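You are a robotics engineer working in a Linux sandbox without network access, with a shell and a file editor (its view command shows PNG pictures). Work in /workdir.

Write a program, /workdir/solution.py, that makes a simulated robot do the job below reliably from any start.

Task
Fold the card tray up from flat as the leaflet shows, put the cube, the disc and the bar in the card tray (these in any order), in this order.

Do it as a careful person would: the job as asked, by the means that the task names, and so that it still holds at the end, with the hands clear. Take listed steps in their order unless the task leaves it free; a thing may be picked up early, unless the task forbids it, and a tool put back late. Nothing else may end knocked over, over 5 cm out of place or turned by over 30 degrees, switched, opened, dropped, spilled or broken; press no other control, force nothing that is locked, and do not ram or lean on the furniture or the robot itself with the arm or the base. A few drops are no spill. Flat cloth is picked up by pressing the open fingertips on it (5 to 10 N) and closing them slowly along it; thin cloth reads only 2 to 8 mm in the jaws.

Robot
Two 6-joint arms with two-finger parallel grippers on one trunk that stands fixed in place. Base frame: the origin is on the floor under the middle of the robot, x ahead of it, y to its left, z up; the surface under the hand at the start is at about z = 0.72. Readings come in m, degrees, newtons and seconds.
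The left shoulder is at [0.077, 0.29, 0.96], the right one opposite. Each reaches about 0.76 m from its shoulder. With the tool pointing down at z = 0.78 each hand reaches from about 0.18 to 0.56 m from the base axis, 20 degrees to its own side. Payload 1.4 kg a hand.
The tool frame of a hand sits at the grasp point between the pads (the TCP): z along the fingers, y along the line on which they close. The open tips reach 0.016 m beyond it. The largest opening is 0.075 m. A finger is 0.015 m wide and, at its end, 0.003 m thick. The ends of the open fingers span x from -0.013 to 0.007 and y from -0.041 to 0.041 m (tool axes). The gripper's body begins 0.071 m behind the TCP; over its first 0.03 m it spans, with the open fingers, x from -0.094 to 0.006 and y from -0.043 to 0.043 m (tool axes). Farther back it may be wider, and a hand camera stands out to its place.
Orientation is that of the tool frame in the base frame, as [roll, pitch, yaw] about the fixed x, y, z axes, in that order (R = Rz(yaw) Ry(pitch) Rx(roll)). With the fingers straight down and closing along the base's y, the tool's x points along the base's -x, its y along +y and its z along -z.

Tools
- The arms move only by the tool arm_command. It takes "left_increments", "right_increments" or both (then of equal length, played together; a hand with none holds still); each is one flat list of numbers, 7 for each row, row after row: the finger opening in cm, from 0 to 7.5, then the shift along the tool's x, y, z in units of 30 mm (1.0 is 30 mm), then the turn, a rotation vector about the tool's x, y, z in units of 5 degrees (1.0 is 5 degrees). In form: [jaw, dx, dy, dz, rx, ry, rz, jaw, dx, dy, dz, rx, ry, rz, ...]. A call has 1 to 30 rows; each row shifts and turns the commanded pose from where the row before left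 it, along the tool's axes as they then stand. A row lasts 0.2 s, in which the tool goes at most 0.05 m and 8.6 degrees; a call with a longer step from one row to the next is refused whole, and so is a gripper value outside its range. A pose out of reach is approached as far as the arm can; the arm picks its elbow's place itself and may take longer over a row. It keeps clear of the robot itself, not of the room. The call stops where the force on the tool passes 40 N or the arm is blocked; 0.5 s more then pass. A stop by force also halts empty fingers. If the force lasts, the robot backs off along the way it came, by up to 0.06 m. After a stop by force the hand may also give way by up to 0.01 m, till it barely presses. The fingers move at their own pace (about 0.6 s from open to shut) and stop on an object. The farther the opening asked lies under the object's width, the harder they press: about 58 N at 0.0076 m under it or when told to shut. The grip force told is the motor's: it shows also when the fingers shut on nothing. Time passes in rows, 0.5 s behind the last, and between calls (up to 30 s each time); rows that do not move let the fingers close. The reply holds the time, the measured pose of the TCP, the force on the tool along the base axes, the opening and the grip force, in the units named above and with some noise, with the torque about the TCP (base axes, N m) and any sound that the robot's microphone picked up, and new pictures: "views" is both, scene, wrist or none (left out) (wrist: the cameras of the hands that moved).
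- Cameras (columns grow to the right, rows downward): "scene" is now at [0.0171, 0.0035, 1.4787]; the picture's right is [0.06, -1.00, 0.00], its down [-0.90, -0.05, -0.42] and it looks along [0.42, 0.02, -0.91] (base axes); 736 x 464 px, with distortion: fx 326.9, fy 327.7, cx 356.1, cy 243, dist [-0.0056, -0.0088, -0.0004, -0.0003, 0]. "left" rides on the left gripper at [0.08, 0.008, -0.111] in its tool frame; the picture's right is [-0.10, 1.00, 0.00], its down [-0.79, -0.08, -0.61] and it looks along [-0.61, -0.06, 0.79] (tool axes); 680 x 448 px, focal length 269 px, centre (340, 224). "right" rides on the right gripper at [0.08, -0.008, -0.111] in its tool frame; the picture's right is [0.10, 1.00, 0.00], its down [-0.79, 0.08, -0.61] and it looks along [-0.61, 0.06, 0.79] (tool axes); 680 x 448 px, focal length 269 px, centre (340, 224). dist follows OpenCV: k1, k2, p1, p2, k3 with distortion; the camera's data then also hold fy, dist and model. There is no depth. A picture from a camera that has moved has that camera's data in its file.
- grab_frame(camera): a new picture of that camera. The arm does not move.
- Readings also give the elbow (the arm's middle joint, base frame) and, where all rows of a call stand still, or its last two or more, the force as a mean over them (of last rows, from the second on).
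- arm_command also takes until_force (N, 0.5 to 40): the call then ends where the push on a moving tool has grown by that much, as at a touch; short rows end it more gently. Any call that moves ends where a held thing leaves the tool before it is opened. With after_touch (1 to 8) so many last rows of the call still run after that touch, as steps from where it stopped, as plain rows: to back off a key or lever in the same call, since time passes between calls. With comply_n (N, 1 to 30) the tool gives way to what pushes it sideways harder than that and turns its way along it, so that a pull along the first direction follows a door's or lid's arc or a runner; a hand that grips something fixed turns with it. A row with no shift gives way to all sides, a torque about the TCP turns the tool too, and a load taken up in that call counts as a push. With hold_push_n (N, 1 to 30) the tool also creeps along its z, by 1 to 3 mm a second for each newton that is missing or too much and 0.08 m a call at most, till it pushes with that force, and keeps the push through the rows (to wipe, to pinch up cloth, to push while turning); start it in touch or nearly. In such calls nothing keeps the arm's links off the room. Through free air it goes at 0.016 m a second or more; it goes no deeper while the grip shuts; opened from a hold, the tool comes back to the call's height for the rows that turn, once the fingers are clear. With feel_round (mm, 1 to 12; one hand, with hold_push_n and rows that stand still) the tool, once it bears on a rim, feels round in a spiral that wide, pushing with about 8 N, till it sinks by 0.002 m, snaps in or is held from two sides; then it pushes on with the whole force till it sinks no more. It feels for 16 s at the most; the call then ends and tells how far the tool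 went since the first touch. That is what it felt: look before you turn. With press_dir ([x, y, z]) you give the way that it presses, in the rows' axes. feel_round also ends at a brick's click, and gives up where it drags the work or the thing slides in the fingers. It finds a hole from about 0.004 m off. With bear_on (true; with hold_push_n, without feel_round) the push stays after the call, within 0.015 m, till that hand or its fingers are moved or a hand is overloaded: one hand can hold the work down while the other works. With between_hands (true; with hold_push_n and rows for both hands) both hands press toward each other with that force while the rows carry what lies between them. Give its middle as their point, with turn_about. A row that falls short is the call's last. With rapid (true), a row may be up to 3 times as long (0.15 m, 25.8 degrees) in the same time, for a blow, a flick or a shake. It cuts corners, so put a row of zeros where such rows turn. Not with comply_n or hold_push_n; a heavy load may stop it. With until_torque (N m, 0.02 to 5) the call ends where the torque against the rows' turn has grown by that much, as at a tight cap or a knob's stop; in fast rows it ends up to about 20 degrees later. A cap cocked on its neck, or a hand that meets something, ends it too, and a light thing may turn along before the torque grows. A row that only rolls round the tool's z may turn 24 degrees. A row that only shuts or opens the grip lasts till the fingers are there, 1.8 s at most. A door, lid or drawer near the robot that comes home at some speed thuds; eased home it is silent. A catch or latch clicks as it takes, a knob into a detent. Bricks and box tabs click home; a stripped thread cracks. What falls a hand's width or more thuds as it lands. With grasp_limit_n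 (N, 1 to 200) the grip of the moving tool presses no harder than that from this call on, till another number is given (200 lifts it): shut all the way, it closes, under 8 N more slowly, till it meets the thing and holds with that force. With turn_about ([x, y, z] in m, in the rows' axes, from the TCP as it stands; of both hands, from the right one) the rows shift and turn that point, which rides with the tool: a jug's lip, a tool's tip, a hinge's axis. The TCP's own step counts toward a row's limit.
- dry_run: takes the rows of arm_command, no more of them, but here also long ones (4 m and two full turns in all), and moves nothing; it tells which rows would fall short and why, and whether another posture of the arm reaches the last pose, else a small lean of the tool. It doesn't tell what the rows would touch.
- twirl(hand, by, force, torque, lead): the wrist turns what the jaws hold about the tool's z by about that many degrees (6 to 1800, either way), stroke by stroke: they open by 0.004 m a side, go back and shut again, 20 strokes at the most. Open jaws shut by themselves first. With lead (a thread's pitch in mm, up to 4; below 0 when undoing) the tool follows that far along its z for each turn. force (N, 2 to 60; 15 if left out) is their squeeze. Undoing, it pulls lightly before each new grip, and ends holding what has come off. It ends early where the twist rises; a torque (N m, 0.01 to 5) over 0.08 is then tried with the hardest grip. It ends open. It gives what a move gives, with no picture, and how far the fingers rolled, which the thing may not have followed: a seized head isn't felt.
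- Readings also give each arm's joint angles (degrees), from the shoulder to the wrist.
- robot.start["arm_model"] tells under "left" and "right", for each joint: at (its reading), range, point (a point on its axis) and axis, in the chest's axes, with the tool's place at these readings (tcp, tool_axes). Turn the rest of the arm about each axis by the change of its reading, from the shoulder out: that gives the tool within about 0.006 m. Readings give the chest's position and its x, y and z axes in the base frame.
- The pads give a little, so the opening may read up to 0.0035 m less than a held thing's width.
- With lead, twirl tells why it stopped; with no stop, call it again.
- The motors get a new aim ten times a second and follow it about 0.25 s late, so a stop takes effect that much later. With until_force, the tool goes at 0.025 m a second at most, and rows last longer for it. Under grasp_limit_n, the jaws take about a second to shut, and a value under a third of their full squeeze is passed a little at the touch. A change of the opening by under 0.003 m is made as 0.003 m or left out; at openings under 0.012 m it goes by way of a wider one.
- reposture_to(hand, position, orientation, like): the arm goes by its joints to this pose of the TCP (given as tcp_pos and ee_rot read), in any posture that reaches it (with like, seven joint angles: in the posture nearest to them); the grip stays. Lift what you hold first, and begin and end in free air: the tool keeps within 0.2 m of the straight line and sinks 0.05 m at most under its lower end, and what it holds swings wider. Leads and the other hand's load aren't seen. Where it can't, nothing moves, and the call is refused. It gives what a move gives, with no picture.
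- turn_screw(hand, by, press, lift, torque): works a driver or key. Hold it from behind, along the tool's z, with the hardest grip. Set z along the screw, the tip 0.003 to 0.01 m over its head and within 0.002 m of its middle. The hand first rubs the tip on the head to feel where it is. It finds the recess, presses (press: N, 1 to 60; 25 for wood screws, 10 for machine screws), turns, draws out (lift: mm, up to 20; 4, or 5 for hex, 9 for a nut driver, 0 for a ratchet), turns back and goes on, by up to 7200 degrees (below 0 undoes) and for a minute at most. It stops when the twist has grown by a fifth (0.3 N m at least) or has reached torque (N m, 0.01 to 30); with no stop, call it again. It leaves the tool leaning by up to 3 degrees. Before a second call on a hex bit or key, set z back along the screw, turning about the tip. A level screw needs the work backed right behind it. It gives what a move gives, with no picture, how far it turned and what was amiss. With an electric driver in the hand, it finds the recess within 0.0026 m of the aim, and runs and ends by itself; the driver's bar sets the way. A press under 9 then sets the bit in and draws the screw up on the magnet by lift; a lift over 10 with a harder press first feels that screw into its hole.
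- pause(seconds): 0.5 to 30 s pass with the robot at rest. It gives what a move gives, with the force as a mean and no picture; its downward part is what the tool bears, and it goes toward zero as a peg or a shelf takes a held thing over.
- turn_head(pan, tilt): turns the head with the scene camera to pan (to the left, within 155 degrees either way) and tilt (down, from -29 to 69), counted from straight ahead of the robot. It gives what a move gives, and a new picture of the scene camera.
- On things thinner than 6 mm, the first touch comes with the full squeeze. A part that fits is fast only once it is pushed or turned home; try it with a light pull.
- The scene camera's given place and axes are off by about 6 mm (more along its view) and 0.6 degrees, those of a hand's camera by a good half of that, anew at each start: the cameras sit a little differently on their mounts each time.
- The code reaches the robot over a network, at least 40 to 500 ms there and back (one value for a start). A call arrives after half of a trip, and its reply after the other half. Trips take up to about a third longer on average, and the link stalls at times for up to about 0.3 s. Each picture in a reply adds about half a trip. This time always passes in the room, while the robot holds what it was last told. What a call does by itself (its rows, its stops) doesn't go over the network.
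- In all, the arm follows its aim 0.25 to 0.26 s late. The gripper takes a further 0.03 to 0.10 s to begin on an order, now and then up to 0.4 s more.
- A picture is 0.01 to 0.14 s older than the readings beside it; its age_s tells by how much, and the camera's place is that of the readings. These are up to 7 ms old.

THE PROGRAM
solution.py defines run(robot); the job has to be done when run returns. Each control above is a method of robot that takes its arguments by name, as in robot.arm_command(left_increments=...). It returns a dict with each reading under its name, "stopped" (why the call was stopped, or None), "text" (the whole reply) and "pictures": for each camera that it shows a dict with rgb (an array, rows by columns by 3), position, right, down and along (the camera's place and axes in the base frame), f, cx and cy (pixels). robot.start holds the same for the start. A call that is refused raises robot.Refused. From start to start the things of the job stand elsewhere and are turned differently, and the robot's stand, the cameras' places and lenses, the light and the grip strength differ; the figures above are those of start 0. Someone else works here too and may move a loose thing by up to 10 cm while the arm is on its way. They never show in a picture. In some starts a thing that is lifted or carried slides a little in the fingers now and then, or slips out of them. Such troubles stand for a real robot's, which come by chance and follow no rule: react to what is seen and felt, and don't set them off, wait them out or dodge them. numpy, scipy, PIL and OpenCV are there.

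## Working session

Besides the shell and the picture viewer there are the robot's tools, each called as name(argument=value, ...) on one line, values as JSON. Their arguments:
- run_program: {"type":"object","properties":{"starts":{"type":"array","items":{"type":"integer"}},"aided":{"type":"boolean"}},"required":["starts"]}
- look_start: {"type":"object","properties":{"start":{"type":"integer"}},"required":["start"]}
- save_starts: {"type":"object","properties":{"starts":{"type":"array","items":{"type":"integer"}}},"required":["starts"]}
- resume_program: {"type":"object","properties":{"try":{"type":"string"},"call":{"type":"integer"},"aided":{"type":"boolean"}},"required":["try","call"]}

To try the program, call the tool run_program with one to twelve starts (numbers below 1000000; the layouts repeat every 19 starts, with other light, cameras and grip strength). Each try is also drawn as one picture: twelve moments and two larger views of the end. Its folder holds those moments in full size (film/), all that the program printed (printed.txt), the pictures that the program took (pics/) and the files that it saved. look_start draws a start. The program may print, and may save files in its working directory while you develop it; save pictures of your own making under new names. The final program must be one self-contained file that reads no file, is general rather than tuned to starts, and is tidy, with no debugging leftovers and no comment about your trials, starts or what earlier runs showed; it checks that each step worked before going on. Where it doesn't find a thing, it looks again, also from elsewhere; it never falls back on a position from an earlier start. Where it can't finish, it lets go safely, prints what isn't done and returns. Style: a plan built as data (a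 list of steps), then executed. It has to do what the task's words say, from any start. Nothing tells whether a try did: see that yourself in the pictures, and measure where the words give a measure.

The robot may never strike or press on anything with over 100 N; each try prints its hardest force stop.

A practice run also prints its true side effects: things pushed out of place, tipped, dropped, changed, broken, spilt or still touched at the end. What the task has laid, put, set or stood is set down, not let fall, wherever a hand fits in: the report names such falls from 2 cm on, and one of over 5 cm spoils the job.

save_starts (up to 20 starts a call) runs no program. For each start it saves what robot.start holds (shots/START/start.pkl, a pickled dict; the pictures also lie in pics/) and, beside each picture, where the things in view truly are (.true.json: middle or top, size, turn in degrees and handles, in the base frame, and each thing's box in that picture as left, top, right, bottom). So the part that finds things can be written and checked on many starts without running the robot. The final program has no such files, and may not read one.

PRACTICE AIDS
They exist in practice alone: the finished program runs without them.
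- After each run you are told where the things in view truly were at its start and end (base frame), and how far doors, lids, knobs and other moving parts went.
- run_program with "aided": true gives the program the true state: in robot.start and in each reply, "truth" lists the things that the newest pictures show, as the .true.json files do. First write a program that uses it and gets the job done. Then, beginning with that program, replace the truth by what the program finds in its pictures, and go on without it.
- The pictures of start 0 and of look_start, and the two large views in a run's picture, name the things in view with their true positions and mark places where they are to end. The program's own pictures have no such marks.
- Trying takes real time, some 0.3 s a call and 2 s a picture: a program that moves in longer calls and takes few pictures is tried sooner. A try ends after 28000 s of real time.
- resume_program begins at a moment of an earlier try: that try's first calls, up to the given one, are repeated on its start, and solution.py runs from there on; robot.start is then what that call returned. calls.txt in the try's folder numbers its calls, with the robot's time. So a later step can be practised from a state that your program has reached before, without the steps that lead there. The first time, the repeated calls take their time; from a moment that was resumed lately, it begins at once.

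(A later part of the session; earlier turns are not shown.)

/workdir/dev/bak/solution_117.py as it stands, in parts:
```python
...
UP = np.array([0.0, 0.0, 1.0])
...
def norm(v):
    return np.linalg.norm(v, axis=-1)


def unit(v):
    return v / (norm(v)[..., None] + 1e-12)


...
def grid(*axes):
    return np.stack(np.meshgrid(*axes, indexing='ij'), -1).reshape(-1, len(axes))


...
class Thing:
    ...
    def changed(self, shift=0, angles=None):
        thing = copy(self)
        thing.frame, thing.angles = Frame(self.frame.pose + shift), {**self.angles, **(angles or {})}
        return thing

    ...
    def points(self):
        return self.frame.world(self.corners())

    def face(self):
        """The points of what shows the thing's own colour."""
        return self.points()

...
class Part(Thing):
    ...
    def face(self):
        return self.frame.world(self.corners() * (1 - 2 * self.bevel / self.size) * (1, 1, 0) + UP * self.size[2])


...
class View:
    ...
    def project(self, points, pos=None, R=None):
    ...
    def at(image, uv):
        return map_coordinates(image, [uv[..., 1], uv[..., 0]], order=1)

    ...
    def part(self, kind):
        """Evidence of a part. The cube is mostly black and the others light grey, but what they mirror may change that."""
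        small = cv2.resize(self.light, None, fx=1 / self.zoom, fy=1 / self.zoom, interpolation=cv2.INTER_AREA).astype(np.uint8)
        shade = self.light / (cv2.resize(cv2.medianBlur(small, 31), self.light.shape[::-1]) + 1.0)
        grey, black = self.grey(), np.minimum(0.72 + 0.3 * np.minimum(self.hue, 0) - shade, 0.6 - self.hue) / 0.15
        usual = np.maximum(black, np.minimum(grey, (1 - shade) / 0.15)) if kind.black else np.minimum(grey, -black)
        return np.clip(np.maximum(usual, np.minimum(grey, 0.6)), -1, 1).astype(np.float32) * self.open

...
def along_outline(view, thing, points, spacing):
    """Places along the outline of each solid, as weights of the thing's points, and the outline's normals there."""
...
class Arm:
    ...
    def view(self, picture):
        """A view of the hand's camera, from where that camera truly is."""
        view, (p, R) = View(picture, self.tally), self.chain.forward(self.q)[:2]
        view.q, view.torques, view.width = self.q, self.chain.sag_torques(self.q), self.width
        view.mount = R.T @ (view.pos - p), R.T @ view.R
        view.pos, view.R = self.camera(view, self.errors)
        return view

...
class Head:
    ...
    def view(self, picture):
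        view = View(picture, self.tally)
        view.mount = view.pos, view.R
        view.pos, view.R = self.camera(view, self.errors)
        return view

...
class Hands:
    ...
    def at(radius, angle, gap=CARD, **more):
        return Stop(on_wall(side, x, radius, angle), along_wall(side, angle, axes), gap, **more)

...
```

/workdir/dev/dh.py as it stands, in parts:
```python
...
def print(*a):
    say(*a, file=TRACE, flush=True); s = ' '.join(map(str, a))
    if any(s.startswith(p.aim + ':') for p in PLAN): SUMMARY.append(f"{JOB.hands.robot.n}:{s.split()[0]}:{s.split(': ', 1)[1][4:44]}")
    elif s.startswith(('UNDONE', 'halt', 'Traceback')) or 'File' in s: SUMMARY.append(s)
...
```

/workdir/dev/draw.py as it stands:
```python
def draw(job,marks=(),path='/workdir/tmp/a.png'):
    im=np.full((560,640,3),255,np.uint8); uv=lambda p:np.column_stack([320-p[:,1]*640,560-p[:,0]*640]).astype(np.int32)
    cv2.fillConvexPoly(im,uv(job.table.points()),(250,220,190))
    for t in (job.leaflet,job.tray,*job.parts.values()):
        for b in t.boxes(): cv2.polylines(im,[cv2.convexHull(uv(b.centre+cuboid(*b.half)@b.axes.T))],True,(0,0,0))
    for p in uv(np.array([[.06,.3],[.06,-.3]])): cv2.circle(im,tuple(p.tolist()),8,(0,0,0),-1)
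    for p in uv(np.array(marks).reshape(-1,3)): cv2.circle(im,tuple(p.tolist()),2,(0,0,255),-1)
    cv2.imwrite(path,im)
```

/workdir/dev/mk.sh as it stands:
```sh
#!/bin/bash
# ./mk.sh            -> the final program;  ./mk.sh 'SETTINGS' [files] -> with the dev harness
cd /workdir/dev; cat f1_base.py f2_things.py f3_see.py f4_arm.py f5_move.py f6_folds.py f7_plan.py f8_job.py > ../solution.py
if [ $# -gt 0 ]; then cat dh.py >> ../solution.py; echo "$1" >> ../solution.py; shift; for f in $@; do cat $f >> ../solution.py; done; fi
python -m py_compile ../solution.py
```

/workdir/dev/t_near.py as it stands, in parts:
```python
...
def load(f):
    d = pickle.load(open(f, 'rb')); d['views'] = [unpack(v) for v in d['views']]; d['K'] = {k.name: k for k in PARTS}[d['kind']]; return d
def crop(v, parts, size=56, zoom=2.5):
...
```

View /workdir/dev/o1.png

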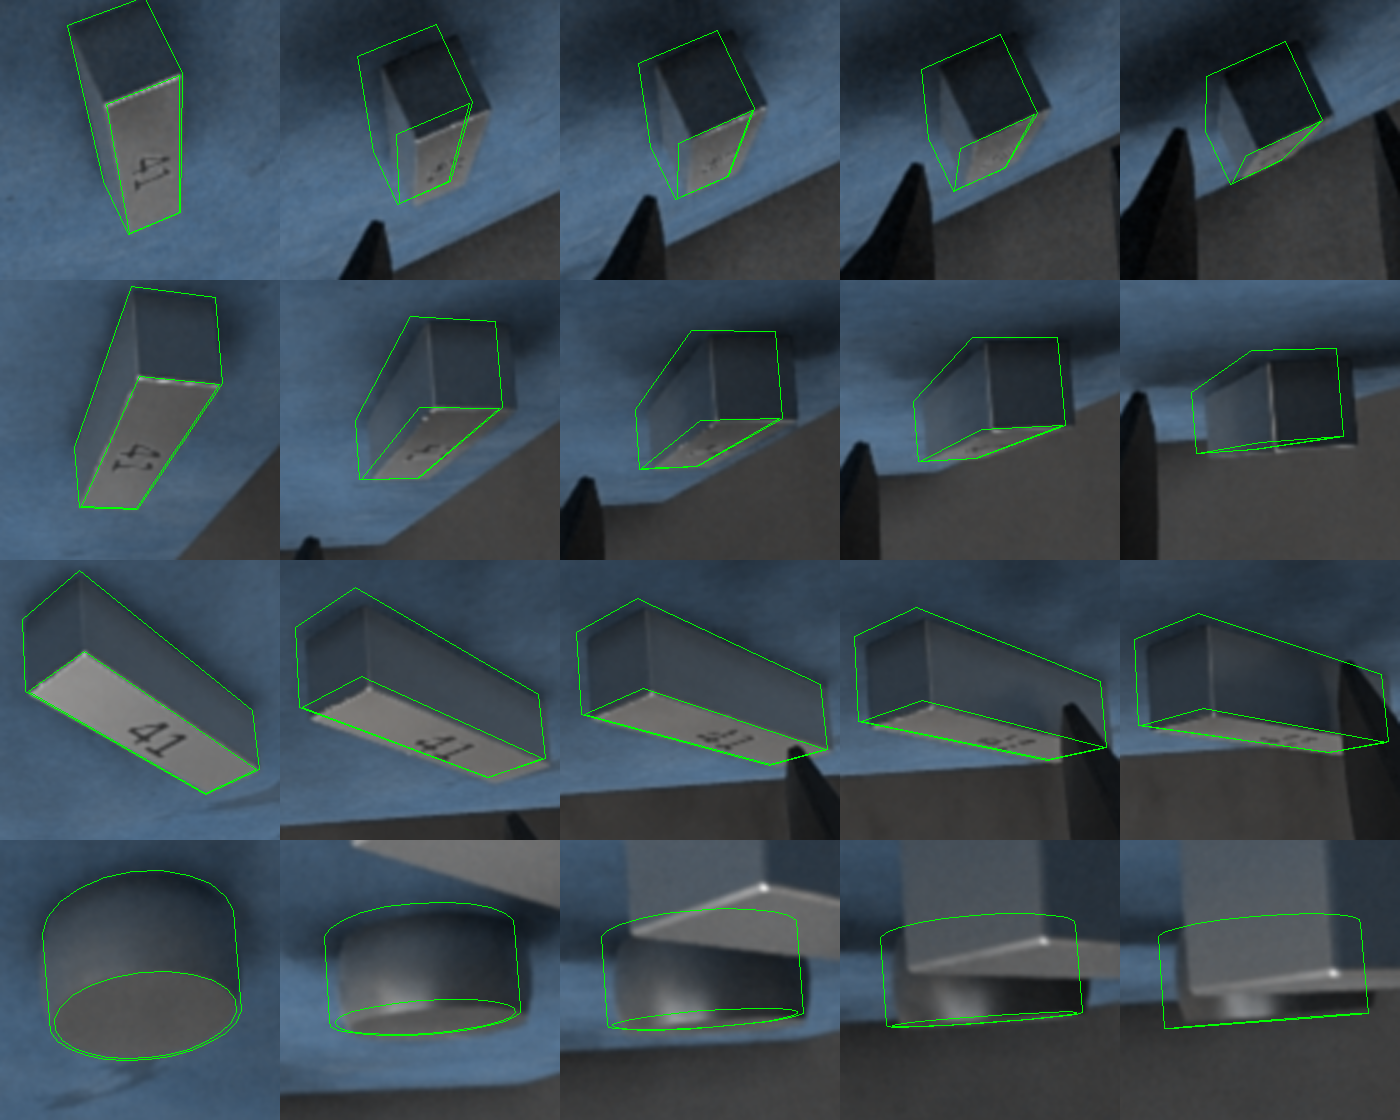

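View /workdir/dev/o2.png

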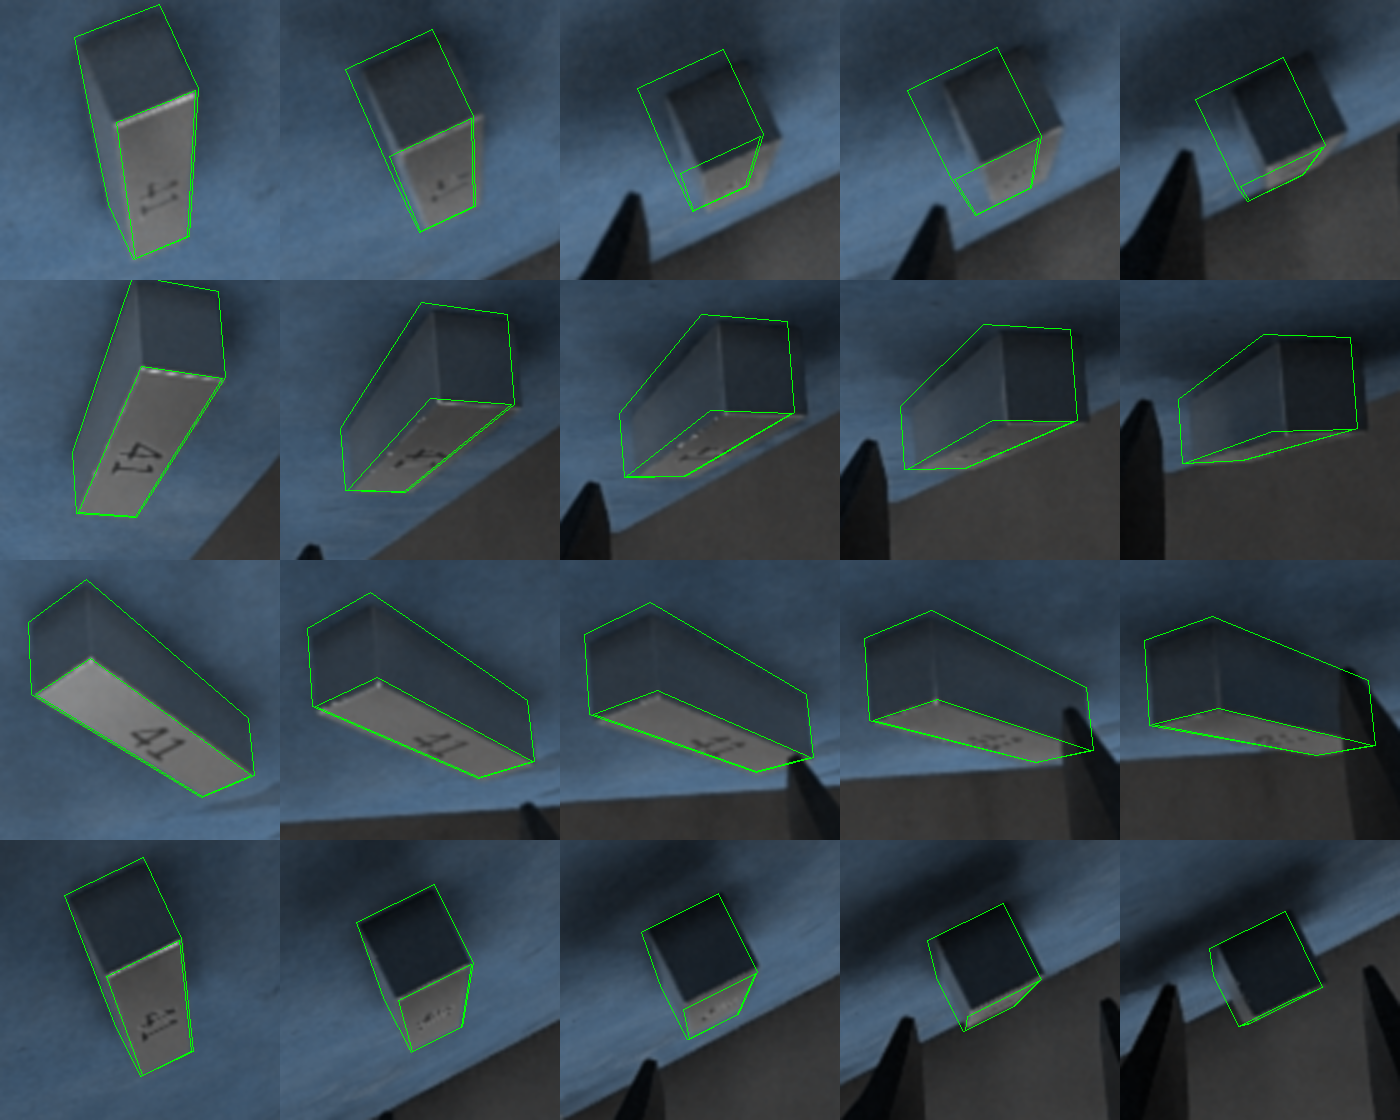

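```bash
cd /workdir/dev; cat > t_near2.py <<'E'
from t_near import *
for f in sorted(glob.glob('/workdir/runs/122_*/near.pkl')):
    d = load(f)
    print(f.split('/')[3])
    for s in d['states'][:5:2]: print('   aim', s[1], 'q-aim', s[0] - s[1])
log = pickle.load(open('/workdir/runs/122_start4999/log.pkl', 'rb'))
for n, name, kw, o in log[-22:]:
    inc = np.array(kw.get('left_increments', [0] * 7)).reshape(-1, 7)
    print(n, name[:4], len(inc), (inc[:, 1:4].sum(0) * 30), np.array(o.get('left_tcp_pos', [0])) * 1000, np.array(o.get('left_joint angles', [0])), np.array(o.get('left_ft_force', [0])), o.get('left_gripper_width'), (o['stopped'] or '')[:30])
E
python t_near2.py
```

```text
122_start164
   aim [-25.   76.4  36.8   7.   97.8  32.9] q-aim [ 0.   0.2 -0.6  0.7  0.1 -0. ]
   aim [-24.7  87.   26.6   6.6  98.1  33.1] q-aim [-0.   0.2 -0.5  0.6  0.1  0.1]
   aim [-24.7  91.   22.9   6.3  98.1  33.1] q-aim [-0.  -1.1  2.2 -1.3  0.1  0.1]
122_start169
   aim [-20.4  73.1  40.3  14.8  93.6   7.9] q-aim [-0.1  0.4 -1.   0.9 -0.1 -0.1]
   aim [-20.2  78.1  41.5   8.6  94.5   8.7] q-aim [ 0.   0.1 -0.4  0.7  0.1  0.1]
   aim [-20.2  80.9  40.5   6.9  94.5   8.7] q-aim [-0.  -0.   0.6 -0.8  0.1  0.1]
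122_start170
   aim [-16.5  65.6  48.3  44.2  50.4 -58.4] q-aim [ 0.1  0.1 -0.6  0.3  0.3  0.3]
   aim [-16.1  69.8  51.1  36.2  50.9 -56.8] q-aim [-0.1  0.2 -0.5  0.4 -0.   0.1]
   aim [-16.1  72.   51.3  33.8  50.9 -56.9] q-aim [ 0.1  0.   0.1 -0.4  0.  -0.2]
122_start4999
   aim [-20.9  76.   34.6  16.3  99.    7.5] q-aim [-0.2 -0.3  0.5 -0.1  0.1  0.1]
   aim [-20.8  89.6  17.4  19.9  99.1   7.5] q-aim [-0.  -0.4  3.5 -1.2  0.1  0.1]
   aim [-20.8  93.6  13.7  19.6  99.    7.5] q-aim [-0.  -1.5  4.6 -2.8 -0.3 -0. ]
122_start5009
   aim [-25.   76.3  37.4   7.   98.6  33.5] q-aim [-0.  -0.7  1.3 -0.1 -0.1 -0.3]
   aim [-23.5  87.3  25.1   8.9 102.8  36.3] q-aim [ 0.   0.6 -0.4  0.1 -0.   0.1]
   aim [-23.5  91.4  21.4   8.6 102.8  36.3] q-aim [ 0.1  1.8 -3.5  1.1  0.1  0.1]
122_start5014
   aim [-20.8  73.4  39.5  15.2  91.1   6.1] q-aim [ 0.1 -0.8  1.5 -0.3  0.2  0.2]
   aim [-21.3  78.   41.5   8.6  89.3   4.6] q-aim [-0.  -0.1  0.4 -0.5 -0.3 -0.3]
   aim [-21.3  80.7  40.6   6.8  89.3   4.6] q-aim [-0.   0.2 -0.4 -0.  -0.3 -0.3]
122_start5015
   aim [-16.6  68.   42.9  50.3  49.1 -62.6] q-aim [-0.  -1.3  2.6 -1.8  0.3  0.4]
   aim [-16.6  75.   39.5  47.5  48.8 -63.7] q-aim [-0.1  0.4 -1.   0.7 -0.1 -0.2]
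   aim [-16.6  77.   40.1  44.9  48.8 -63.7] q-aim [-0.1 -0.1  0.3 -0.4 -0.1 -0.2]
122_start5028
   aim [-23.5  74.7  43.1   0.2 103.9  35.8] q-aim [-0.1 -0.9  1.3  0.1  0.1 -0.1]
   aim [-23.6  80.4  42.4  -4.9 103.   35.2] q-aim [-0.1 -0.3  0.4 -0.  -0.3  0.4]
   aim [-23.6  83.5  40.8  -6.4 103.   35.2] q-aim [-0.1 -0.2  0.4  0.2 -0.2  0.4]
44 grab 1 [0 0 0] [0] [0] [0] None 
45 arm_ 5 [23.9  3.  24.9] [706.3  31.2 784.6] [20.9 84.4  0.  24.7 17.5 80.8 -7.6] [-8.1  3.4  1.8] 0.0749 
46 arm_ 3 [18.2 -0.5  4.4] [696.6  37.3 760.4] [20.7 86.5  0.  23.6 20.2 80.8 -7.6] [-1.3  0.2 -1.8] 0.0749 
47 arm_ 3 [ 1.2 -0.6  0.6] [698.7  36.1 765. ] [20.7 86.3  0.  23.5 19.8 80.8 -7.6] [-6.1  2.   3.1] 0.0749 
48 arm_ 3 [-0.  -0.2  0. ] [698.7  36.1 765. ] [20.7 86.3  0.  23.5 19.8 80.8 -7.6] [-6.1  1.7  1.9] 0.0749 
49 grab 1 [0 0 0] [0] [0] [0] None 
50 arm_ 3 [8.4 0.  9.8] [702.1  33.4 754.3] [20.8 89.   0.  20.9 18.4 80.9 -7.6] [-5.5  2.5  2. ] 0.0749 
51 arm_ 3 [ 0.1  0.7 -0.1] [703.   34.3 754.8] [20.8 89.3  0.  20.3 18.7 80.8 -7.6] [-6.4  1.9  2.7] 0.0749 
52 arm_ 3 [-0.  -0.2  0. ] [703.   34.3 754.8] [20.7 89.3  0.  20.3 18.7 80.8 -7.6] [-5.6  2.4  2.9] 0.0749 
53 arm_ 3 [-0.  -0.2  0. ] [701.1  34.  752.1] [20.8 89.4  0.  20.5 18.9 80.9 -7.6] [ 2.1 -0.9 -0.9] 0.0749 
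54 grab 1 [0 0 0] [0] [0] [0] None 
55 arm_ 2 [11.3 -1.   5.1] [697.1  35.1 739.6] [20.9 89.7  0.  22.1 17.9 80.9 -7.6] [ 4.7 -1.2  0.2] 0.0749 
56 arm_ 3 [ 0.1  0.7 -0.1] [700.5  34.6 744.4] [20.8 89.7  0.  21.7 17.4 80.9 -7.6] [-6.   2.5  3.2] 0.0749 
57 arm_ 3 [ 0.   0.2 -0. ] [699.4  34.9 744.1] [20.8 88.8  0.  23.5 16.7 81.  -7.6] [ 5.5 -1.6  3.4] 0.0749 
58 arm_ 3 [ 0.   0.2 -0.1] [701.2  34.6 744.1] [20.8 89.5  0.  22.2 16.9 81.  -7.6] [-7.   2.3  3.7] 0.0749 
59 grab 1 [0 0 0] [0] [0] [0] None 
60 arm_ 2 [5.  0.1 6.3] [702.8  34.1 741.8] [20.9 90.8  0.  20.3 17.1 81.4 -7.6] [-1.  -0.4 11.3] 0.0745 
61 arm_ 3 [-0.  -0.2 -0.1] [705.3  33.9 741.8] [20.8 92.1  0.  18.1 17.4 81.4 -7.5] [-5.4  2.4  9.2] 0.0749 
62 arm_ 3 [-0.1 -0.8 -0. ] [704.1  34.5 742. ] [20.8 90.4  0.  21.4 15.9 81.3 -7.5] [-8.1  3.   9.2] 0.0749 
63 arm_ 3 [-0.1 -0.9  0. ] [706.2  33.  742.3] [20.8 92.2  0.  18.1 16.8 81.2 -7.5] [-5.1  1.1  7.6] 0.0749 
64 grab 1 [0 0 0] [0] [0] [0] None 
65 arm_ 23 [   3.6 -110.2   -6.8] [657.9 -20.5 757.2] [27.2 78.1  0.  42.3  8.8 85.1 -2.5] [-4.3  1.7  0.3] 0.0 stopped in row 15 (left hand):
```

```bash
cd /workdir/runs; for r in 117_start170 117_start169; do cat $r/printed.txt; ls $r/pics | grep png | tail -42 | tr '\n' ' '; echo; done; head -c 600 117_start170/calls.txt; cat ../dev/t_pic.py | head -30; grep -l "does not hold\|left the tool" 10[45]_*/printed.txt 117_*/printed.txt | while read f; do echo $f $(grep "put the\|see that" $f | cut -c1-75 | tr '\n' ';'); done
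```

```text
put the cube in the tray: the left hand does not hold what it should
put the cube in the tray: the left hand does not hold what it should
put the cube in the tray: the left hand does not hold what it should
The tray is folded and holds the three parts.
424_scene.png 426_right.png 433_right.png 435_scene.png 437_right.png 454_left.png 456_scene.png 458_right.png 465_right.png 467_scene.png 469_left.png 501_right.png 503_scene.png 505_left.png 513_left.png 515_scene.png 517_right.png 546_left.png 548_scene.png 550_left.png 558_scene.png 560_left.png 564_left.png 568_scene.png 570_left.png 577_scene.png 579_left.png 586_left.png 590_scene.png 592_left.png 594_left.png 603_scene.png 605_left.png 607_left.png 616_scene.png 618_left.png 627_scene.png 629_left.png 635_scene.png 637_right.png 643_right.png 647_scene.png 
roll the ends over and lock their tabs: the right arm finds no free way
put the bar in the tray: the left hand does not hold what it should
The tray is folded and holds the three parts.
336_right.png 338_scene.png 340_left.png 363_right.png 365_scene.png 367_left.png 388_right.png 390_scene.png 392_right.png 400_right.png 402_scene.png 404_left.png 425_right.png 427_scene.png 429_left.png 448_right.png 450_scene.png 452_right.png 461_right.png 463_scene.png 465_right.png 501_left.png 503_scene.png 505_right.png 515_right.png 517_scene.png 519_left.png 551_right.png 553_scene.png 555_left.png 565_scene.png 567_left.png 574_scene.png 576_left.png 583_left.png 587_scene.png 589_right.png 595_right.png 599_scene.png 601_right.png 605_right.png 609_scene.png 
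1 2.5 s arm_command
2 4.9 s arm_command
3 7.5 s arm_command
4 9.0 s arm_command
5 10.5 s turn_head
6 10.7 s grab_frame
7 13.3 s grab_frame
8 19.2 s arm_command
9 19.3 s grab_frame
10 22.8 s arm_command
11 22.9 s grab_frame
12 26.3 s arm_command
13 26.4 s grab_frame
14 30.3 s arm_command
15 30.4 s grab_frame
16 34.3 s arm_command
17 34.4 s grab_frame
18 37.9 s arm_command
19 38.0 s grab_frame
20 41.1 s arm_command
21 41.2 s grab_frame
22 44.5 s arm_command
23 44.6 s grab_frame
24 49.9 s arm_command
25 54.6 s arm_command
26 54.7 s grab_frame
27 57.4 s arm_command
28 57.5 s grab_frame
29 61.1 s a"""dev: view(run, n) -> the View of call n, with calibration and hidden arms; load(run, n) -> state"""
import sys,pickle,json,glob,re,os,numpy as np
exec(''.join(open(f'/workdir/dev/{f}.py').read() for f in 'f1_base f2_things f3_see f4_arm f5_move f6_folds f7_plan f8_job'.split()))
np.set_printoptions(precision=1,suppress=True,linewidth=200)
def load(run,n=9999):
    run='/workdir/runs/'+run.replace(':','_start')
    k=max(k for f in glob.glob(run+'/state_*.pkl') if (k:=int(re.findall(r'state_(\d+)',f)[0]))<n); return pickle.load(open(f'{run}/state_{k}.pkl','rb'))
def views(run):
    d=load(run); run='/workdir/runs/'+run.replace(':','_start'); arms={}
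    for h,v in zip(HANDS,d['arms']): arms[h]=Arm(d['start'],h); arms[h].__dict__.update(v)
    head=Head(); head.__dict__.update(d['head'])
    G=pickle.load(open(run+'/log.pkl','rb')); F=sorted(glob.glob(run+'/pics/*.png'),key=lambda f:int(f.split('/')[-1].split('_')[0])); F=F[-sum(bool(g[3].get('pictures')) for g in G):]; k=-1; last={}; out={}
    for n,name,kw,o in G:
        last={**last,**o}
        if not o.get('pictures'): continue
        k+=1
        def make(c=kw.get('camera','scene'),f=F[k],last=last):
            for a in arms.values(): a.read(last)
            pic=json.load(open(f[:-3]+'json')); pic['rgb']=cv2.imread(f)[...,::-1]; v=(head if c=='scene' else arms[c]).view(pic); v.hide_shelf(); v.rgb=pic['rgb']; v.truth={t['name']:t for t in last.get('truth',[])}
            for a in arms.values(): v.hide(a.balls(a.q,a.width),RADII+.003)
            return v
        make.camera=kw.get('camera','scene'); out[n]=make
    return out
def paint(v,things,image=None,r=None,z=3):
    im=np.clip(v.rgb[...,::-1]*1.5,0,255).astype(np.uint8).copy() if image is None else cv2.cvtColor(((image+1)*127).astype(np.uint8),cv2.COLOR_GRAY2BGR)
    x,y=v.project(things[0].frame.origin+UP*.01).astype(int) if r else (0,0)
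    if r: im=cv2.getRectSubPix(im,(2*r,2*r),(float(x)-.5,float(y)-.5))
    im=cv2.resize(im,None,fx=z,fy=z,interpolation=cv2.INTER_CUBIC)
    for th,col in zip(things,((0,255,0),(0,0,255),(255,128,0))):
        uv=(v.project(th.points())-((x-r,y-r) if r else 0)+.5)*z
104_start141/printed.txt put the disc in the tray: the right arm was held up: stopped in row 4 (righ;
104_start142/printed.txt put the disc in the tray: the right hand does not hold what it should;
104_start145/printed.txt put the disc in the tray: the right hand does not hold what it should;
117_start163/printed.txt
117_start164/printed.txt put the bar in the tray: the left hand does not hold what it should;put the bar in the tray: the left hand does not hold what it should;put the bar in the tray: the right arm was held up: stopped in row 23 (righ;put the bar in the tray: the bar is not to be seen;put the bar in the tray: the bar cannot be reached;put the bar in the tray: the right arm was held up: stopped in row 22 (righ;put the bar in the tray: the bar cannot be reached;put the bar in the tray: the bar is not to be seen;put the bar in the tray: the right arm was held up: stopped in row 23 (righ;put the bar in the tray: the bar cannot be reached;put the bar in the tray: the bar cannot be reached;put the bar in the tray: the bar cannot be reached;see that all three lie in the tray: the bar cannot be reached;see that all three lie in the tray: the bar cannot be reached;see that all three lie in the tray: the bar cannot be reached;see that all three lie in the tray: the bar cannot be reached;see that all three lie in the tray: the bar cannot be reached;see that all three lie in the tray: the bar cannot be reached;Not done: see that all three lie in the tray;
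117_start167/printed.txt put the cube in the tray: the right arm was held up: stopped in row 12 (rig;
117_start169/printed.txt put the bar in the tray: the left hand does not hold what it should;
117_start170/printed.txt put the cube in the tray: the left hand does not hold what it should;put the cube in the tray: the left hand does not hold what it should;put the cube in the tray: the left hand does not hold what it should;
```

```bash
cd /workdir/dev; python - <<'E'
import cv2, numpy as np
R='/workdir/runs/'
def im(r,n):
    a=cv2.imread(f'{R}{r}/pics/{n}.png'); a=np.clip(a*1.4,0,255).astype(np.uint8); a=cv2.resize(a,(400,264)); cv2.putText(a,n,(5,18),0,.6,(0,255,255),2); return a
a=[im('117_start170',n) for n in '579_left 590_scene 592_left 594_left 603_scene 605_left 607_left 616_scene 618_left 627_scene 629_left 635_scene'.split()]
cv2.imwrite('o1.png',np.vstack([np.hstack(a[k:k+4]) for k in (0,4,8)]))
E
awk 'NR>=589 {printf "%s:%.1f%s ", $1, $2-p, substr($4,1,1)} {p=$2}' ../runs/117_start170/calls.txt
```

```text
589:7.1a 590:0.1g 591:2.8a 592:1.2a 593:1.2a 594:2.1a 595:6.0a 596:0.1g 597:2.7a 598:3.1a 599:4.6a 600:0.1g 
```

View /workdir/dev/o1.png

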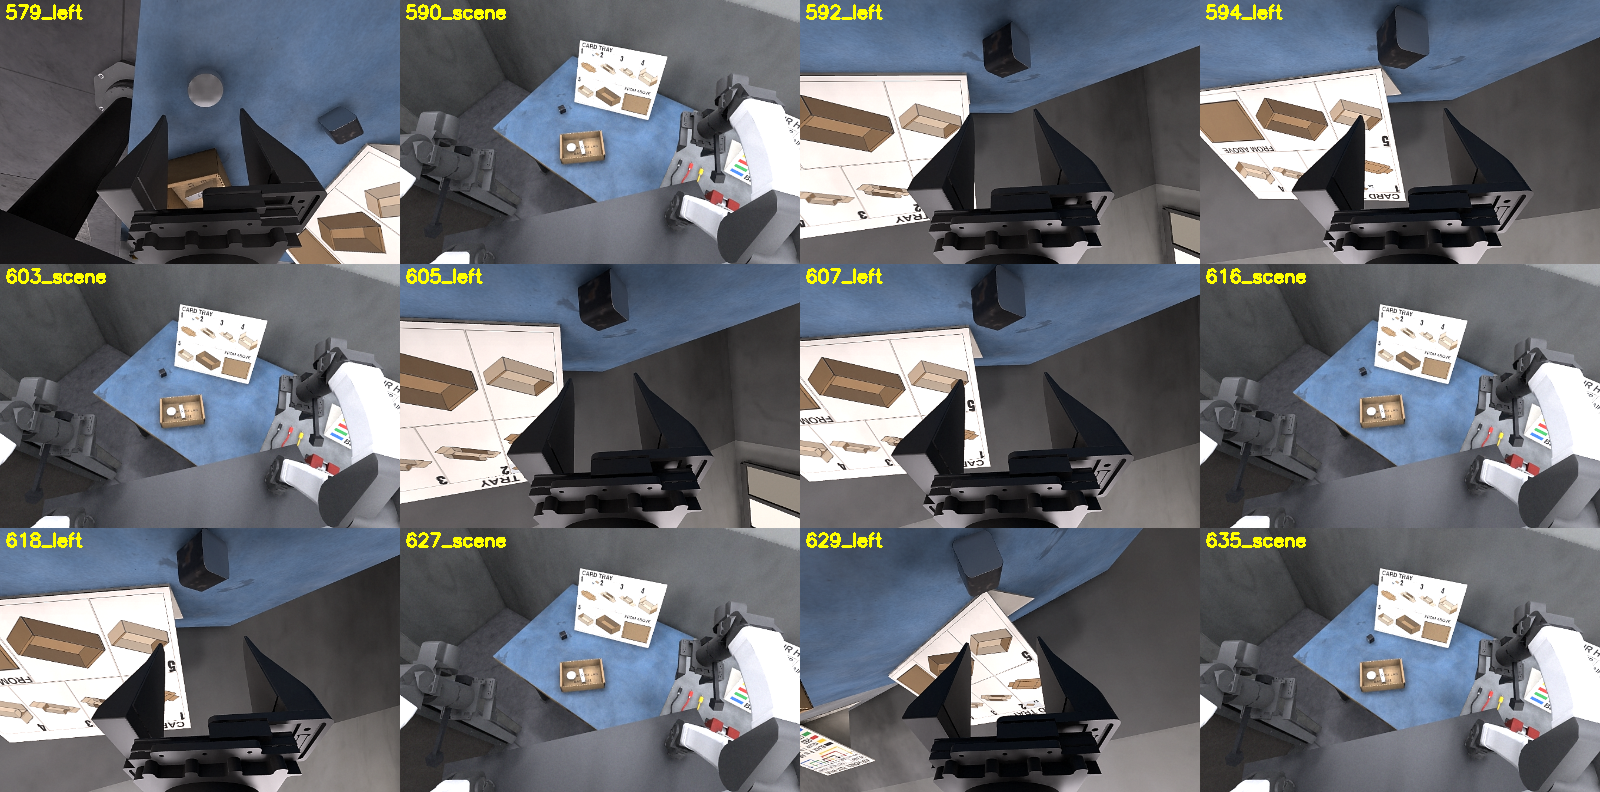

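```bash
cd /workdir/dev; awk 'NR>=540 && NR<590 {printf "%s:%.1f%s ", $1, $2-p, substr($4,1,1)} {p=$2}' ../runs/117_start170/calls.txt; echo; awk 'NR>=505 && NR<545 {printf "%s:%.1f%s ", $1, $2-p, substr($4,1,1)} {p=$2}' ../runs/117_start169/calls.txt; echo; wc -l ../runs/117_start169/calls.txt; cat > /workdir/solution.py <<'E'
def run(robot):
    s = robot.start
    print({k: s[k] for k in s if k.startswith('left_') and k[5:] in ('tcp_pos', 'ee_rot', 'gripper_width', 'grip_force', 'ft_force', 'joint angles')})
    robot.grab_frame(camera='left')
E
```

```text
540:2.7a 541:3.1a 542:4.6a 543:0.2g 544:6.1a 545:0.1g 546:8.8a 547:0.1g 548:4.2a 549:1.4a 550:0.8r 551:0.8r 552:2.3a 553:2.6a 554:2.8a 555:5.4a 556:0.1g 557:6.3a 558:0.1g 559:8.4a 560:0.1g 561:4.2a 562:1.8a 563:0.8r 564:0.8r 565:1.8a 566:2.7a 567:2.8a 568:5.4a 569:0.1g 570:12.7a 571:0.1g 572:4.3a 573:1.5a 574:0.8r 575:0.8r 576:2.3a 577:2.7a 578:2.9a 579:5.3a 580:0.2g 581:12.3a 582:0.1g 583:4.4a 584:1.8a 585:1.6a 586:2.3a 587:4.9a 588:0.1g 589:7.1a 
505:0.3g 506:9.9a 507:0.3g 508:3.0a 509:1.3a 510:1.4a 511:1.3a 512:2.4a 513:3.3a 514:1.8a 515:2.5a 516:4.9a 517:0.2g 518:6.4a 519:0.3g 520:3.0a 521:1.3a 522:2.3a 523:1.8a 524:3.0a 525:4.5a 526:0.2g 527:6.9a 528:0.3g 529:3.0a 530:1.4a 531:1.4a 532:2.1a 533:6.8a 534:2.1a 535:0.2g 536:3.0a 537:2.3a 538:5.0a 539:0.3g 540:6.9a 541:0.2g 542:2.8a 543:1.3a 544:2.2a 
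561 ../runs/117_start169/calls.txt
```

resume_program(try="117_start170", call=548)

```text
start 170: the program ran to its end; ended at 1596 s after 1 calls; force stops 0; side effects: lab cube is still touched; picture: runs/123_start170/film.png
truly, at the start (base frame, m): card tray middle [0.455, -0.091, 0.721], turned -166.0 degrees; cube middle [0.688, 0.019, 0.736], turned 19.0 degrees; card tray inside top [0.456, -0.095, 0.723], turned -166.0 degrees; disc middle [0.667, 0.118, 0.73], turned 31.0 degrees; bar middle [0.632, 0.239, 0.729], turned -3.0 degrees; card tray right back ear middle [0.356, -0.204, 0.721], turned to 0.0 degrees (shut 90.0, open 0.0); card tray right outer wall middle [0.333, -0.12, 0.721], turned to 0.0 degrees (shut 90.0, open 0.0); card tray right wall top middle [0.304, -0.127, 0.721], turned to 0.0 degrees (shut 90.0, open 0.0); card tray right inner wall middle [0.276, -0.134, 0.721], turned to 0.0 degrees (shut 90.0, open 0.0); card tray back wall middle [0.475, -0.177, 0.721], turned to 0.0 degrees (shut 90.0, open 0.0); card tray right front ear middle [0.316, -0.035, 0.721], turned to 0.0 degrees (shut 90.0, open 0.0); card tray front wall middle [0.434, -0.005, 0.721], turned to 0.0 degrees (shut 90.0, open 0.0); card tray left back ear middle [0.594, -0.147, 0.721], turned to 0.0 degrees (shut 90.0, open 0.0); card tray left outer wall middle [0.576, -0.062, 0.721], turned to 0.0 degrees (shut 90.0, open 0.0); black air hose middle [0.182, -0.385, 0.724]; card tray left front ear middle [0.553, 0.022, 0.721], turned to 0.0 degrees (shut 90.0, open 0.0)
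truly, at the end (base frame, m): card tray middle [0.438, -0.051, 0.721], turned -96.0 degrees; cube middle [0.687, 0.016, 0.737], turned 18.0 degrees; card tray inside top [0.442, -0.051, 0.723], turned -96.0 degrees; disc middle [0.451, -0.001, 0.733], turned 16.0 degrees; bar middle [0.442, -0.051, 0.732], turned -87.0 degrees; card tray back wall middle [0.499, -0.057, 0.748], turned to 89.4 degrees (shut 90.0, open 0.0); card tray left outer wall middle [0.448, 0.047, 0.748], turned to 89.5 degrees (shut 90.0, open 0.0); card tray left inner wall middle [0.447, 0.04, 0.748], turned to 86.7 degrees (shut 90.0, open 0.0); card tray left wall top middle [0.447, 0.044, 0.774], turned to 92.5 degrees (shut 90.0, open 0.0); black air hose middle [0.182, -0.385, 0.724]; red air hose middle [0.149, -0.418, 0.724]; black hose plug middle [0.28, -0.483, 0.727], turned 45.0 degrees; yellow air hose middle [0.116, -0.451, 0.724]; red hose plug middle [0.254, -0.523, 0.727], turned 45.0 degrees; card tray right inner wall middle [0.429, -0.142, 0.748], turned to 87.0 degrees (shut 90.0, open 0.0); card tray right wall top middle [0.428, -0.146, 0.774], turned to 92.3 degrees (shut 90.0, open 0.0)
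truly, parts that move: card tray right back ear turns from 90 (shut) to 0 (open) degrees: 0 at the start, -14.6 to 150.8 on the way, 89.5 at the end; card tray right outer wall turns from 90 (shut) to 0 (open) degrees: 0 at the start, -0.1 to 90.5 on the way, 89.5 at the end; card tray right wall top turns from 90 (shut) to 0 (open) degrees: 0 at the start, 0 to 93.8 on the way, 92.3 at the end; card tray right inner wall turns from 90 (shut) to 0 (open) degrees: 0 at the start, 0 to 111 on the way, 87 at the end; card tray back wall turns from 90 (shut) to 0 (open) degrees: 0 at the start, 0 to 143.4 on the way, 89.4 at the end; card tray right front ear turns from 90 (shut) to 0 (open) degrees: 0 at the start, -20.9 to 153.3 on the way, 89.5 at the end; card tray front wall turns from 90 (shut) to 0 (open) degrees: 0 at the start, 0 to 145.5 on the way, 90.3 at the end; card tray left back ear turns from 90 (shut) to 0 (open) degrees: 0 at the start, -14.6 to 152.2 on the way, 89.5 at the end
{'left_tcp_pos': [0.6837, 0.0186, 0.7501], 'left_ee_rot': [-175.8, 53.3, 149.8], 'left_ft_force': [-12.5, 4.1, 4.1], 'left_gripper_width': 0.0452, 'left_grip_force': 56.7, 'left_joint angles': [22.0, 80.3, 0.0, 40.8, 6.3, 79.2, -5.0]}
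```

resume_program(try="117_start169", call=521)

```text
start 169: the program ran to its end; ended at 1567 s after 1 calls; force stops 0; side effects: none; picture: runs/124_start169/film.png
truly, at the start (base frame, m): card tray middle [0.318, -0.131, 0.721], turned -165.0 degrees; cube middle [0.403, 0.051, 0.736], turned -155.0 degrees; card tray inside top [0.319, -0.135, 0.723], turned -165.0 degrees; disc middle [0.579, -0.029, 0.73], turned 83.0 degrees; bar middle [0.715, 0.043, 0.729], turned -137.0 degrees; card tray back wall middle [0.341, -0.217, 0.721], turned to 0.0 degrees (shut 90.0, open 0.0); card tray front wall middle [0.296, -0.046, 0.721], turned to 0.0 degrees (shut 90.0, open 0.0); card tray right back ear middle [0.222, -0.246, 0.721], turned to 0.0 degrees (shut 90.0, open 0.0); card tray left back ear middle [0.458, -0.184, 0.721], turned to 0.0 degrees (shut 90.0, open 0.0); card tray right outer wall middle [0.197, -0.163, 0.721], turned to 0.0 degrees (shut 90.0, open 0.0); card tray right front ear middle [0.178, -0.078, 0.721], turned to 0.0 degrees (shut 90.0, open 0.0); card tray left front ear middle [0.414, -0.017, 0.721], turned to 0.0 degrees (shut 90.0, open 0.0); card tray right wall top middle [0.169, -0.171, 0.721], turned to 0.0 degrees (shut 90.0, open 0.0); card tray left outer wall middle [0.439, -0.1, 0.721], turned to 0.0 degrees (shut 90.0, open 0.0); card tray right inner wall middle [0.14, -0.178, 0.721], turned to 0.0 degrees (shut 90.0, open 0.0); card tray left wall top middle [0.468, -0.092, 0.721], turned to 0.0 degrees (shut 90.0, open 0.0)
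truly, at the end (base frame, m): card tray middle [0.344, -0.224, 0.721], turned 96.0 degrees; cube middle [0.403, 0.051, 0.736], turned -155.0 degrees; card tray inside top [0.34, -0.225, 0.723], turned 96.0 degrees; disc middle [0.579, -0.029, 0.73], turned 83.0 degrees; bar middle [0.565, 0.09, 0.729], turned -117.0 degrees; card tray left wall top middle [0.355, -0.319, 0.774], turned to 93.5 degrees (shut 90.0, open 0.0); card tray left outer wall middle [0.355, -0.322, 0.748], turned to 89.5 degrees (shut 90.0, open 0.0); card tray left inner wall middle [0.354, -0.315, 0.748], turned to 85.7 degrees (shut 90.0, open 0.0); card tray back wall middle [0.283, -0.231, 0.748], turned to 90.6 degrees (shut 90.0, open 0.0); black air hose middle [0.076, -0.491, 0.724]; black hose plug middle [0.174, -0.589, 0.727], turned 45.0 degrees; card tray right outer wall middle [0.334, -0.127, 0.748], turned to 89.5 degrees (shut 90.0, open 0.0); card tray front wall middle [0.406, -0.218, 0.748], turned to 89.4 degrees (shut 90.0, open 0.0); card tray right wall top middle [0.334, -0.13, 0.774], turned to 92.4 degrees (shut 90.0, open 0.0); card tray right inner wall middle [0.334, -0.134, 0.748], turned to 86.8 degrees (shut 90.0, open 0.0); red air hose middle [0.043, -0.524, 0.724]
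truly, parts that move: card tray back wall turns from 90 (shut) to 0 (open) degrees: 0 at the start, 0 to 145 on the way, 90.6 at the end; card tray front wall turns from 90 (shut) to 0 (open) degrees: 0 at the start, 0 to 145.9 on the way, 89.4 at the end; card tray right back ear turns from 90 (shut) to 0 (open) degrees: 0 at the start, -19.5 to 151.6 on the way, 89.5 at the end; card tray left back ear turns from 90 (shut) to 0 (open) degrees: 0 at the start, -19.5 to 152.4 on the way, 89.5 at the end; card tray right outer wall turns from 90 (shut) to 0 (open) degrees: 0 at the start, -0.1 to 90.5 on the way, 89.5 at the end; card tray right front ear turns from 90 (shut) to 0 (open) degrees: 0 at the start, -22 to 153 on the way, 89.5 at the end; card tray left front ear turns from 90 (shut) to 0 (open) degrees: 0 at the start, -22 to 151.8 on the way, 89.5 at the end; card tray right wall top turns from 90 (shut) to 0 (open) degrees: 0 at the start, -0.1 to 93.8 on the way, 92.4 at the end
{'left_tcp_pos': [0.619, 0.048, 0.743], 'left_ee_rot': [175.0, 44.1, 132.6], 'left_ft_force': [-7.7, 2.8, 2.9], 'left_gripper_width': 0.0417, 'left_grip_force': 0.0, 'left_joint angles': [22.2, 65.4, 0.0, 67.4, 4.3, 77.5, -18.3]}
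```

```bash
cd /workdir/dev; ls ../runs/124_start169/pics | tail -3; python - <<'E'
import cv2, numpy as np, glob
R='/workdir/runs/'
def im(f):
    a=cv2.imread(f); a=np.clip(a*1.3,0,255).astype(np.uint8); a=cv2.resize(a,(510,336)); cv2.putText(a,f.split('/')[-1],(5,18),0,.6,(0,255,255),2); return a
a=[im(R+'117_start169/pics/'+n+'.png') for n in '565_scene 567_left'.split()]+[im(sorted(glob.glob(R+'124_start169/pics/*left.png'))[-1])]
cv2.imwrite('o1.png',np.hstack(a))
E
```

```text
578_left.json
578_left.png
```

View /workdir/dev/o1.png

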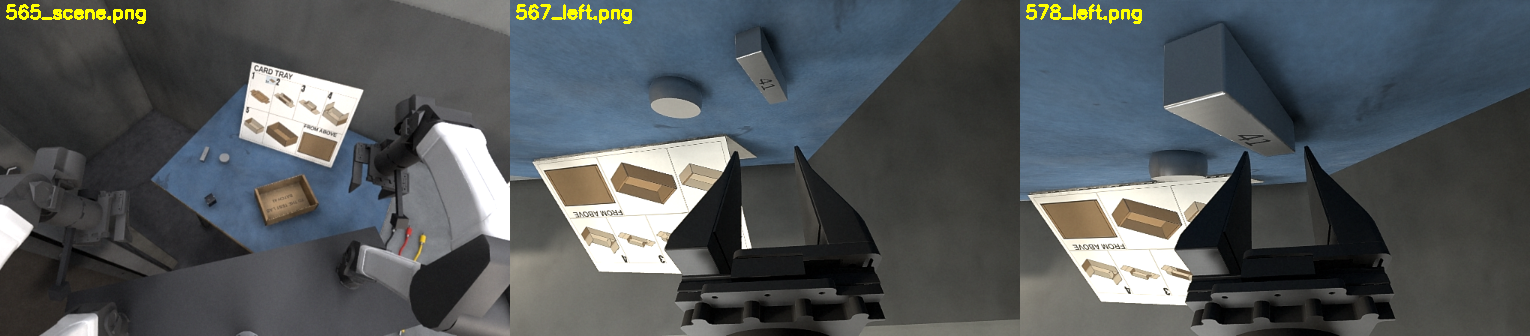

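```bash
cd /workdir/dev; ./mk.sh; diff /workdir/solution.py bak/solution_117.py; cat > t_near3.py <<'E'
from t_near import *
import time
# each lower view alone, starting from the first view's fit: how far does the part seem to be shifted?
def shift_only(view, part, sunk, reach=10):
    images = (1.5 * np.log(view.light + 10), 0.5 * view.hue)
    outlines = [(points, *along_outline(view, part, points, 0.005)) for points in (part.points() - UP * sunk / 1000, part.face() - UP * sunk / 1000)]
    edge = np.concatenate([w @ p for p, w, _ in outlines]); across = np.concatenate([n for _, _, n in outlines]) * 2
    ray = part.face().mean(0) - view.pos; side = unit(np.cross(UP, ray))
    trials = grid(np.arange(-reach, reach + .1, .7), np.arange(-reach - 4, reach + .1, .7))
    sh = (trials[:, :1] * side + trials[:, 1:] * UP) / 1000
    uv = view.project(edge + sh[:, None])
    c = np.hypot(*[view.at(im, uv + across) - view.at(im, uv - across) for im in images])
    s = np.tanh(c / 0.6).mean(1); k = s.argmax()
    second = s[norm(trials - trials[k]) > 4].max()
    return trials[k], s[k], second, sh[k]
rows = []
for f in sorted(glob.glob('/workdir/runs/122_*/near.pkl')):
    d = load(f); part = d['K'](d['seen']); out = [shift_only(v, part, d['sunk']) for v in d['views']]
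    print(f.split('/')[3][9:], ' | '.join(f'{o[0]} {o[1]:.2f}/{o[2]:.2f}' for o in out))
    rows.append(np.hstack([crop(v, [(part.changed(o[3] * (1, 1, 0)), d['sunk'] - o[3][2] * 1000, (0, 255, 0))], zoom=1.8) for v, o in zip(d['views'][1:], out[1:])]))
cv2.imwrite('o1.png', np.hstack([np.vstack(rows[:4]), np.vstack(rows[4:])]))
E
python t_near3.py
```

```text
1833c1833
<             return [earlier for earlier in plan[:number] if not earlier.done(job)] + plan[number:]
---
>             return plan[number:]
164 [-0.2 -0. ] 0.58/0.45 | [4.  2.8] 0.56/0.42 | [3.3 0.7] 0.57/0.42 | [ 4. -0.] 0.59/0.56 | [ 3.3 -0. ] 0.69/0.62
169 [-0.2 -0. ] 0.52/0.39 | [ 4. -0.] 0.53/0.40 | [ 4. -0.] 0.52/0.45 | [ 2.6 -0. ] 0.56/0.45 | [5.4 1.4] 0.63/0.57
170 [-0.2 -0. ] 0.68/0.55 | [1.2 2.1] 0.62/0.50 | [1.2 0.7] 0.59/0.51 | [1.9 1.4] 0.56/0.52 | [1.9 1.4] 0.62/0.56
4999 [-0.2 -0. ] 0.50/0.27 | [2.6 1.4] 0.59/0.39 | [1.9 4.9] 0.63/0.61 | [-6.5 -0.7] 0.52/0.52 | [-5.8 -5.6] 0.55/0.52
5009 [-0.2 -0. ] 0.57/0.42 | [ 1.9 -0. ] 0.58/0.44 | [4.  2.1] 0.53/0.46 | [-7.9  7.7] 0.55/0.55 | [ 5.4 -0. ] 0.72/0.62
5014 [ 0.5 -0. ] 0.52/0.39 | [1.9 0.7] 0.53/0.40 | [3.3 0.7] 0.55/0.45 | [3.3 0.7] 0.53/0.43 | [2.6 0.7] 0.58/0.51
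5015 [-0.2 -0. ] 0.64/0.51 | [0.5 1.4] 0.59/0.47 | [0.5 1.4] 0.58/0.47 | [-0.2  0.7] 0.57/0.48 | [ 0.5 -0. ] 0.62/0.56
5028 [-0.2 -0. ] 0.62/0.45 | [-0.2 -0. ] 0.61/0.48 | [ 1.2 -0.7] 0.61/0.56 | [ 4.  -0.7] 0.79/0.65 | [ 4.7 -1.4] 0.79/0.62
```

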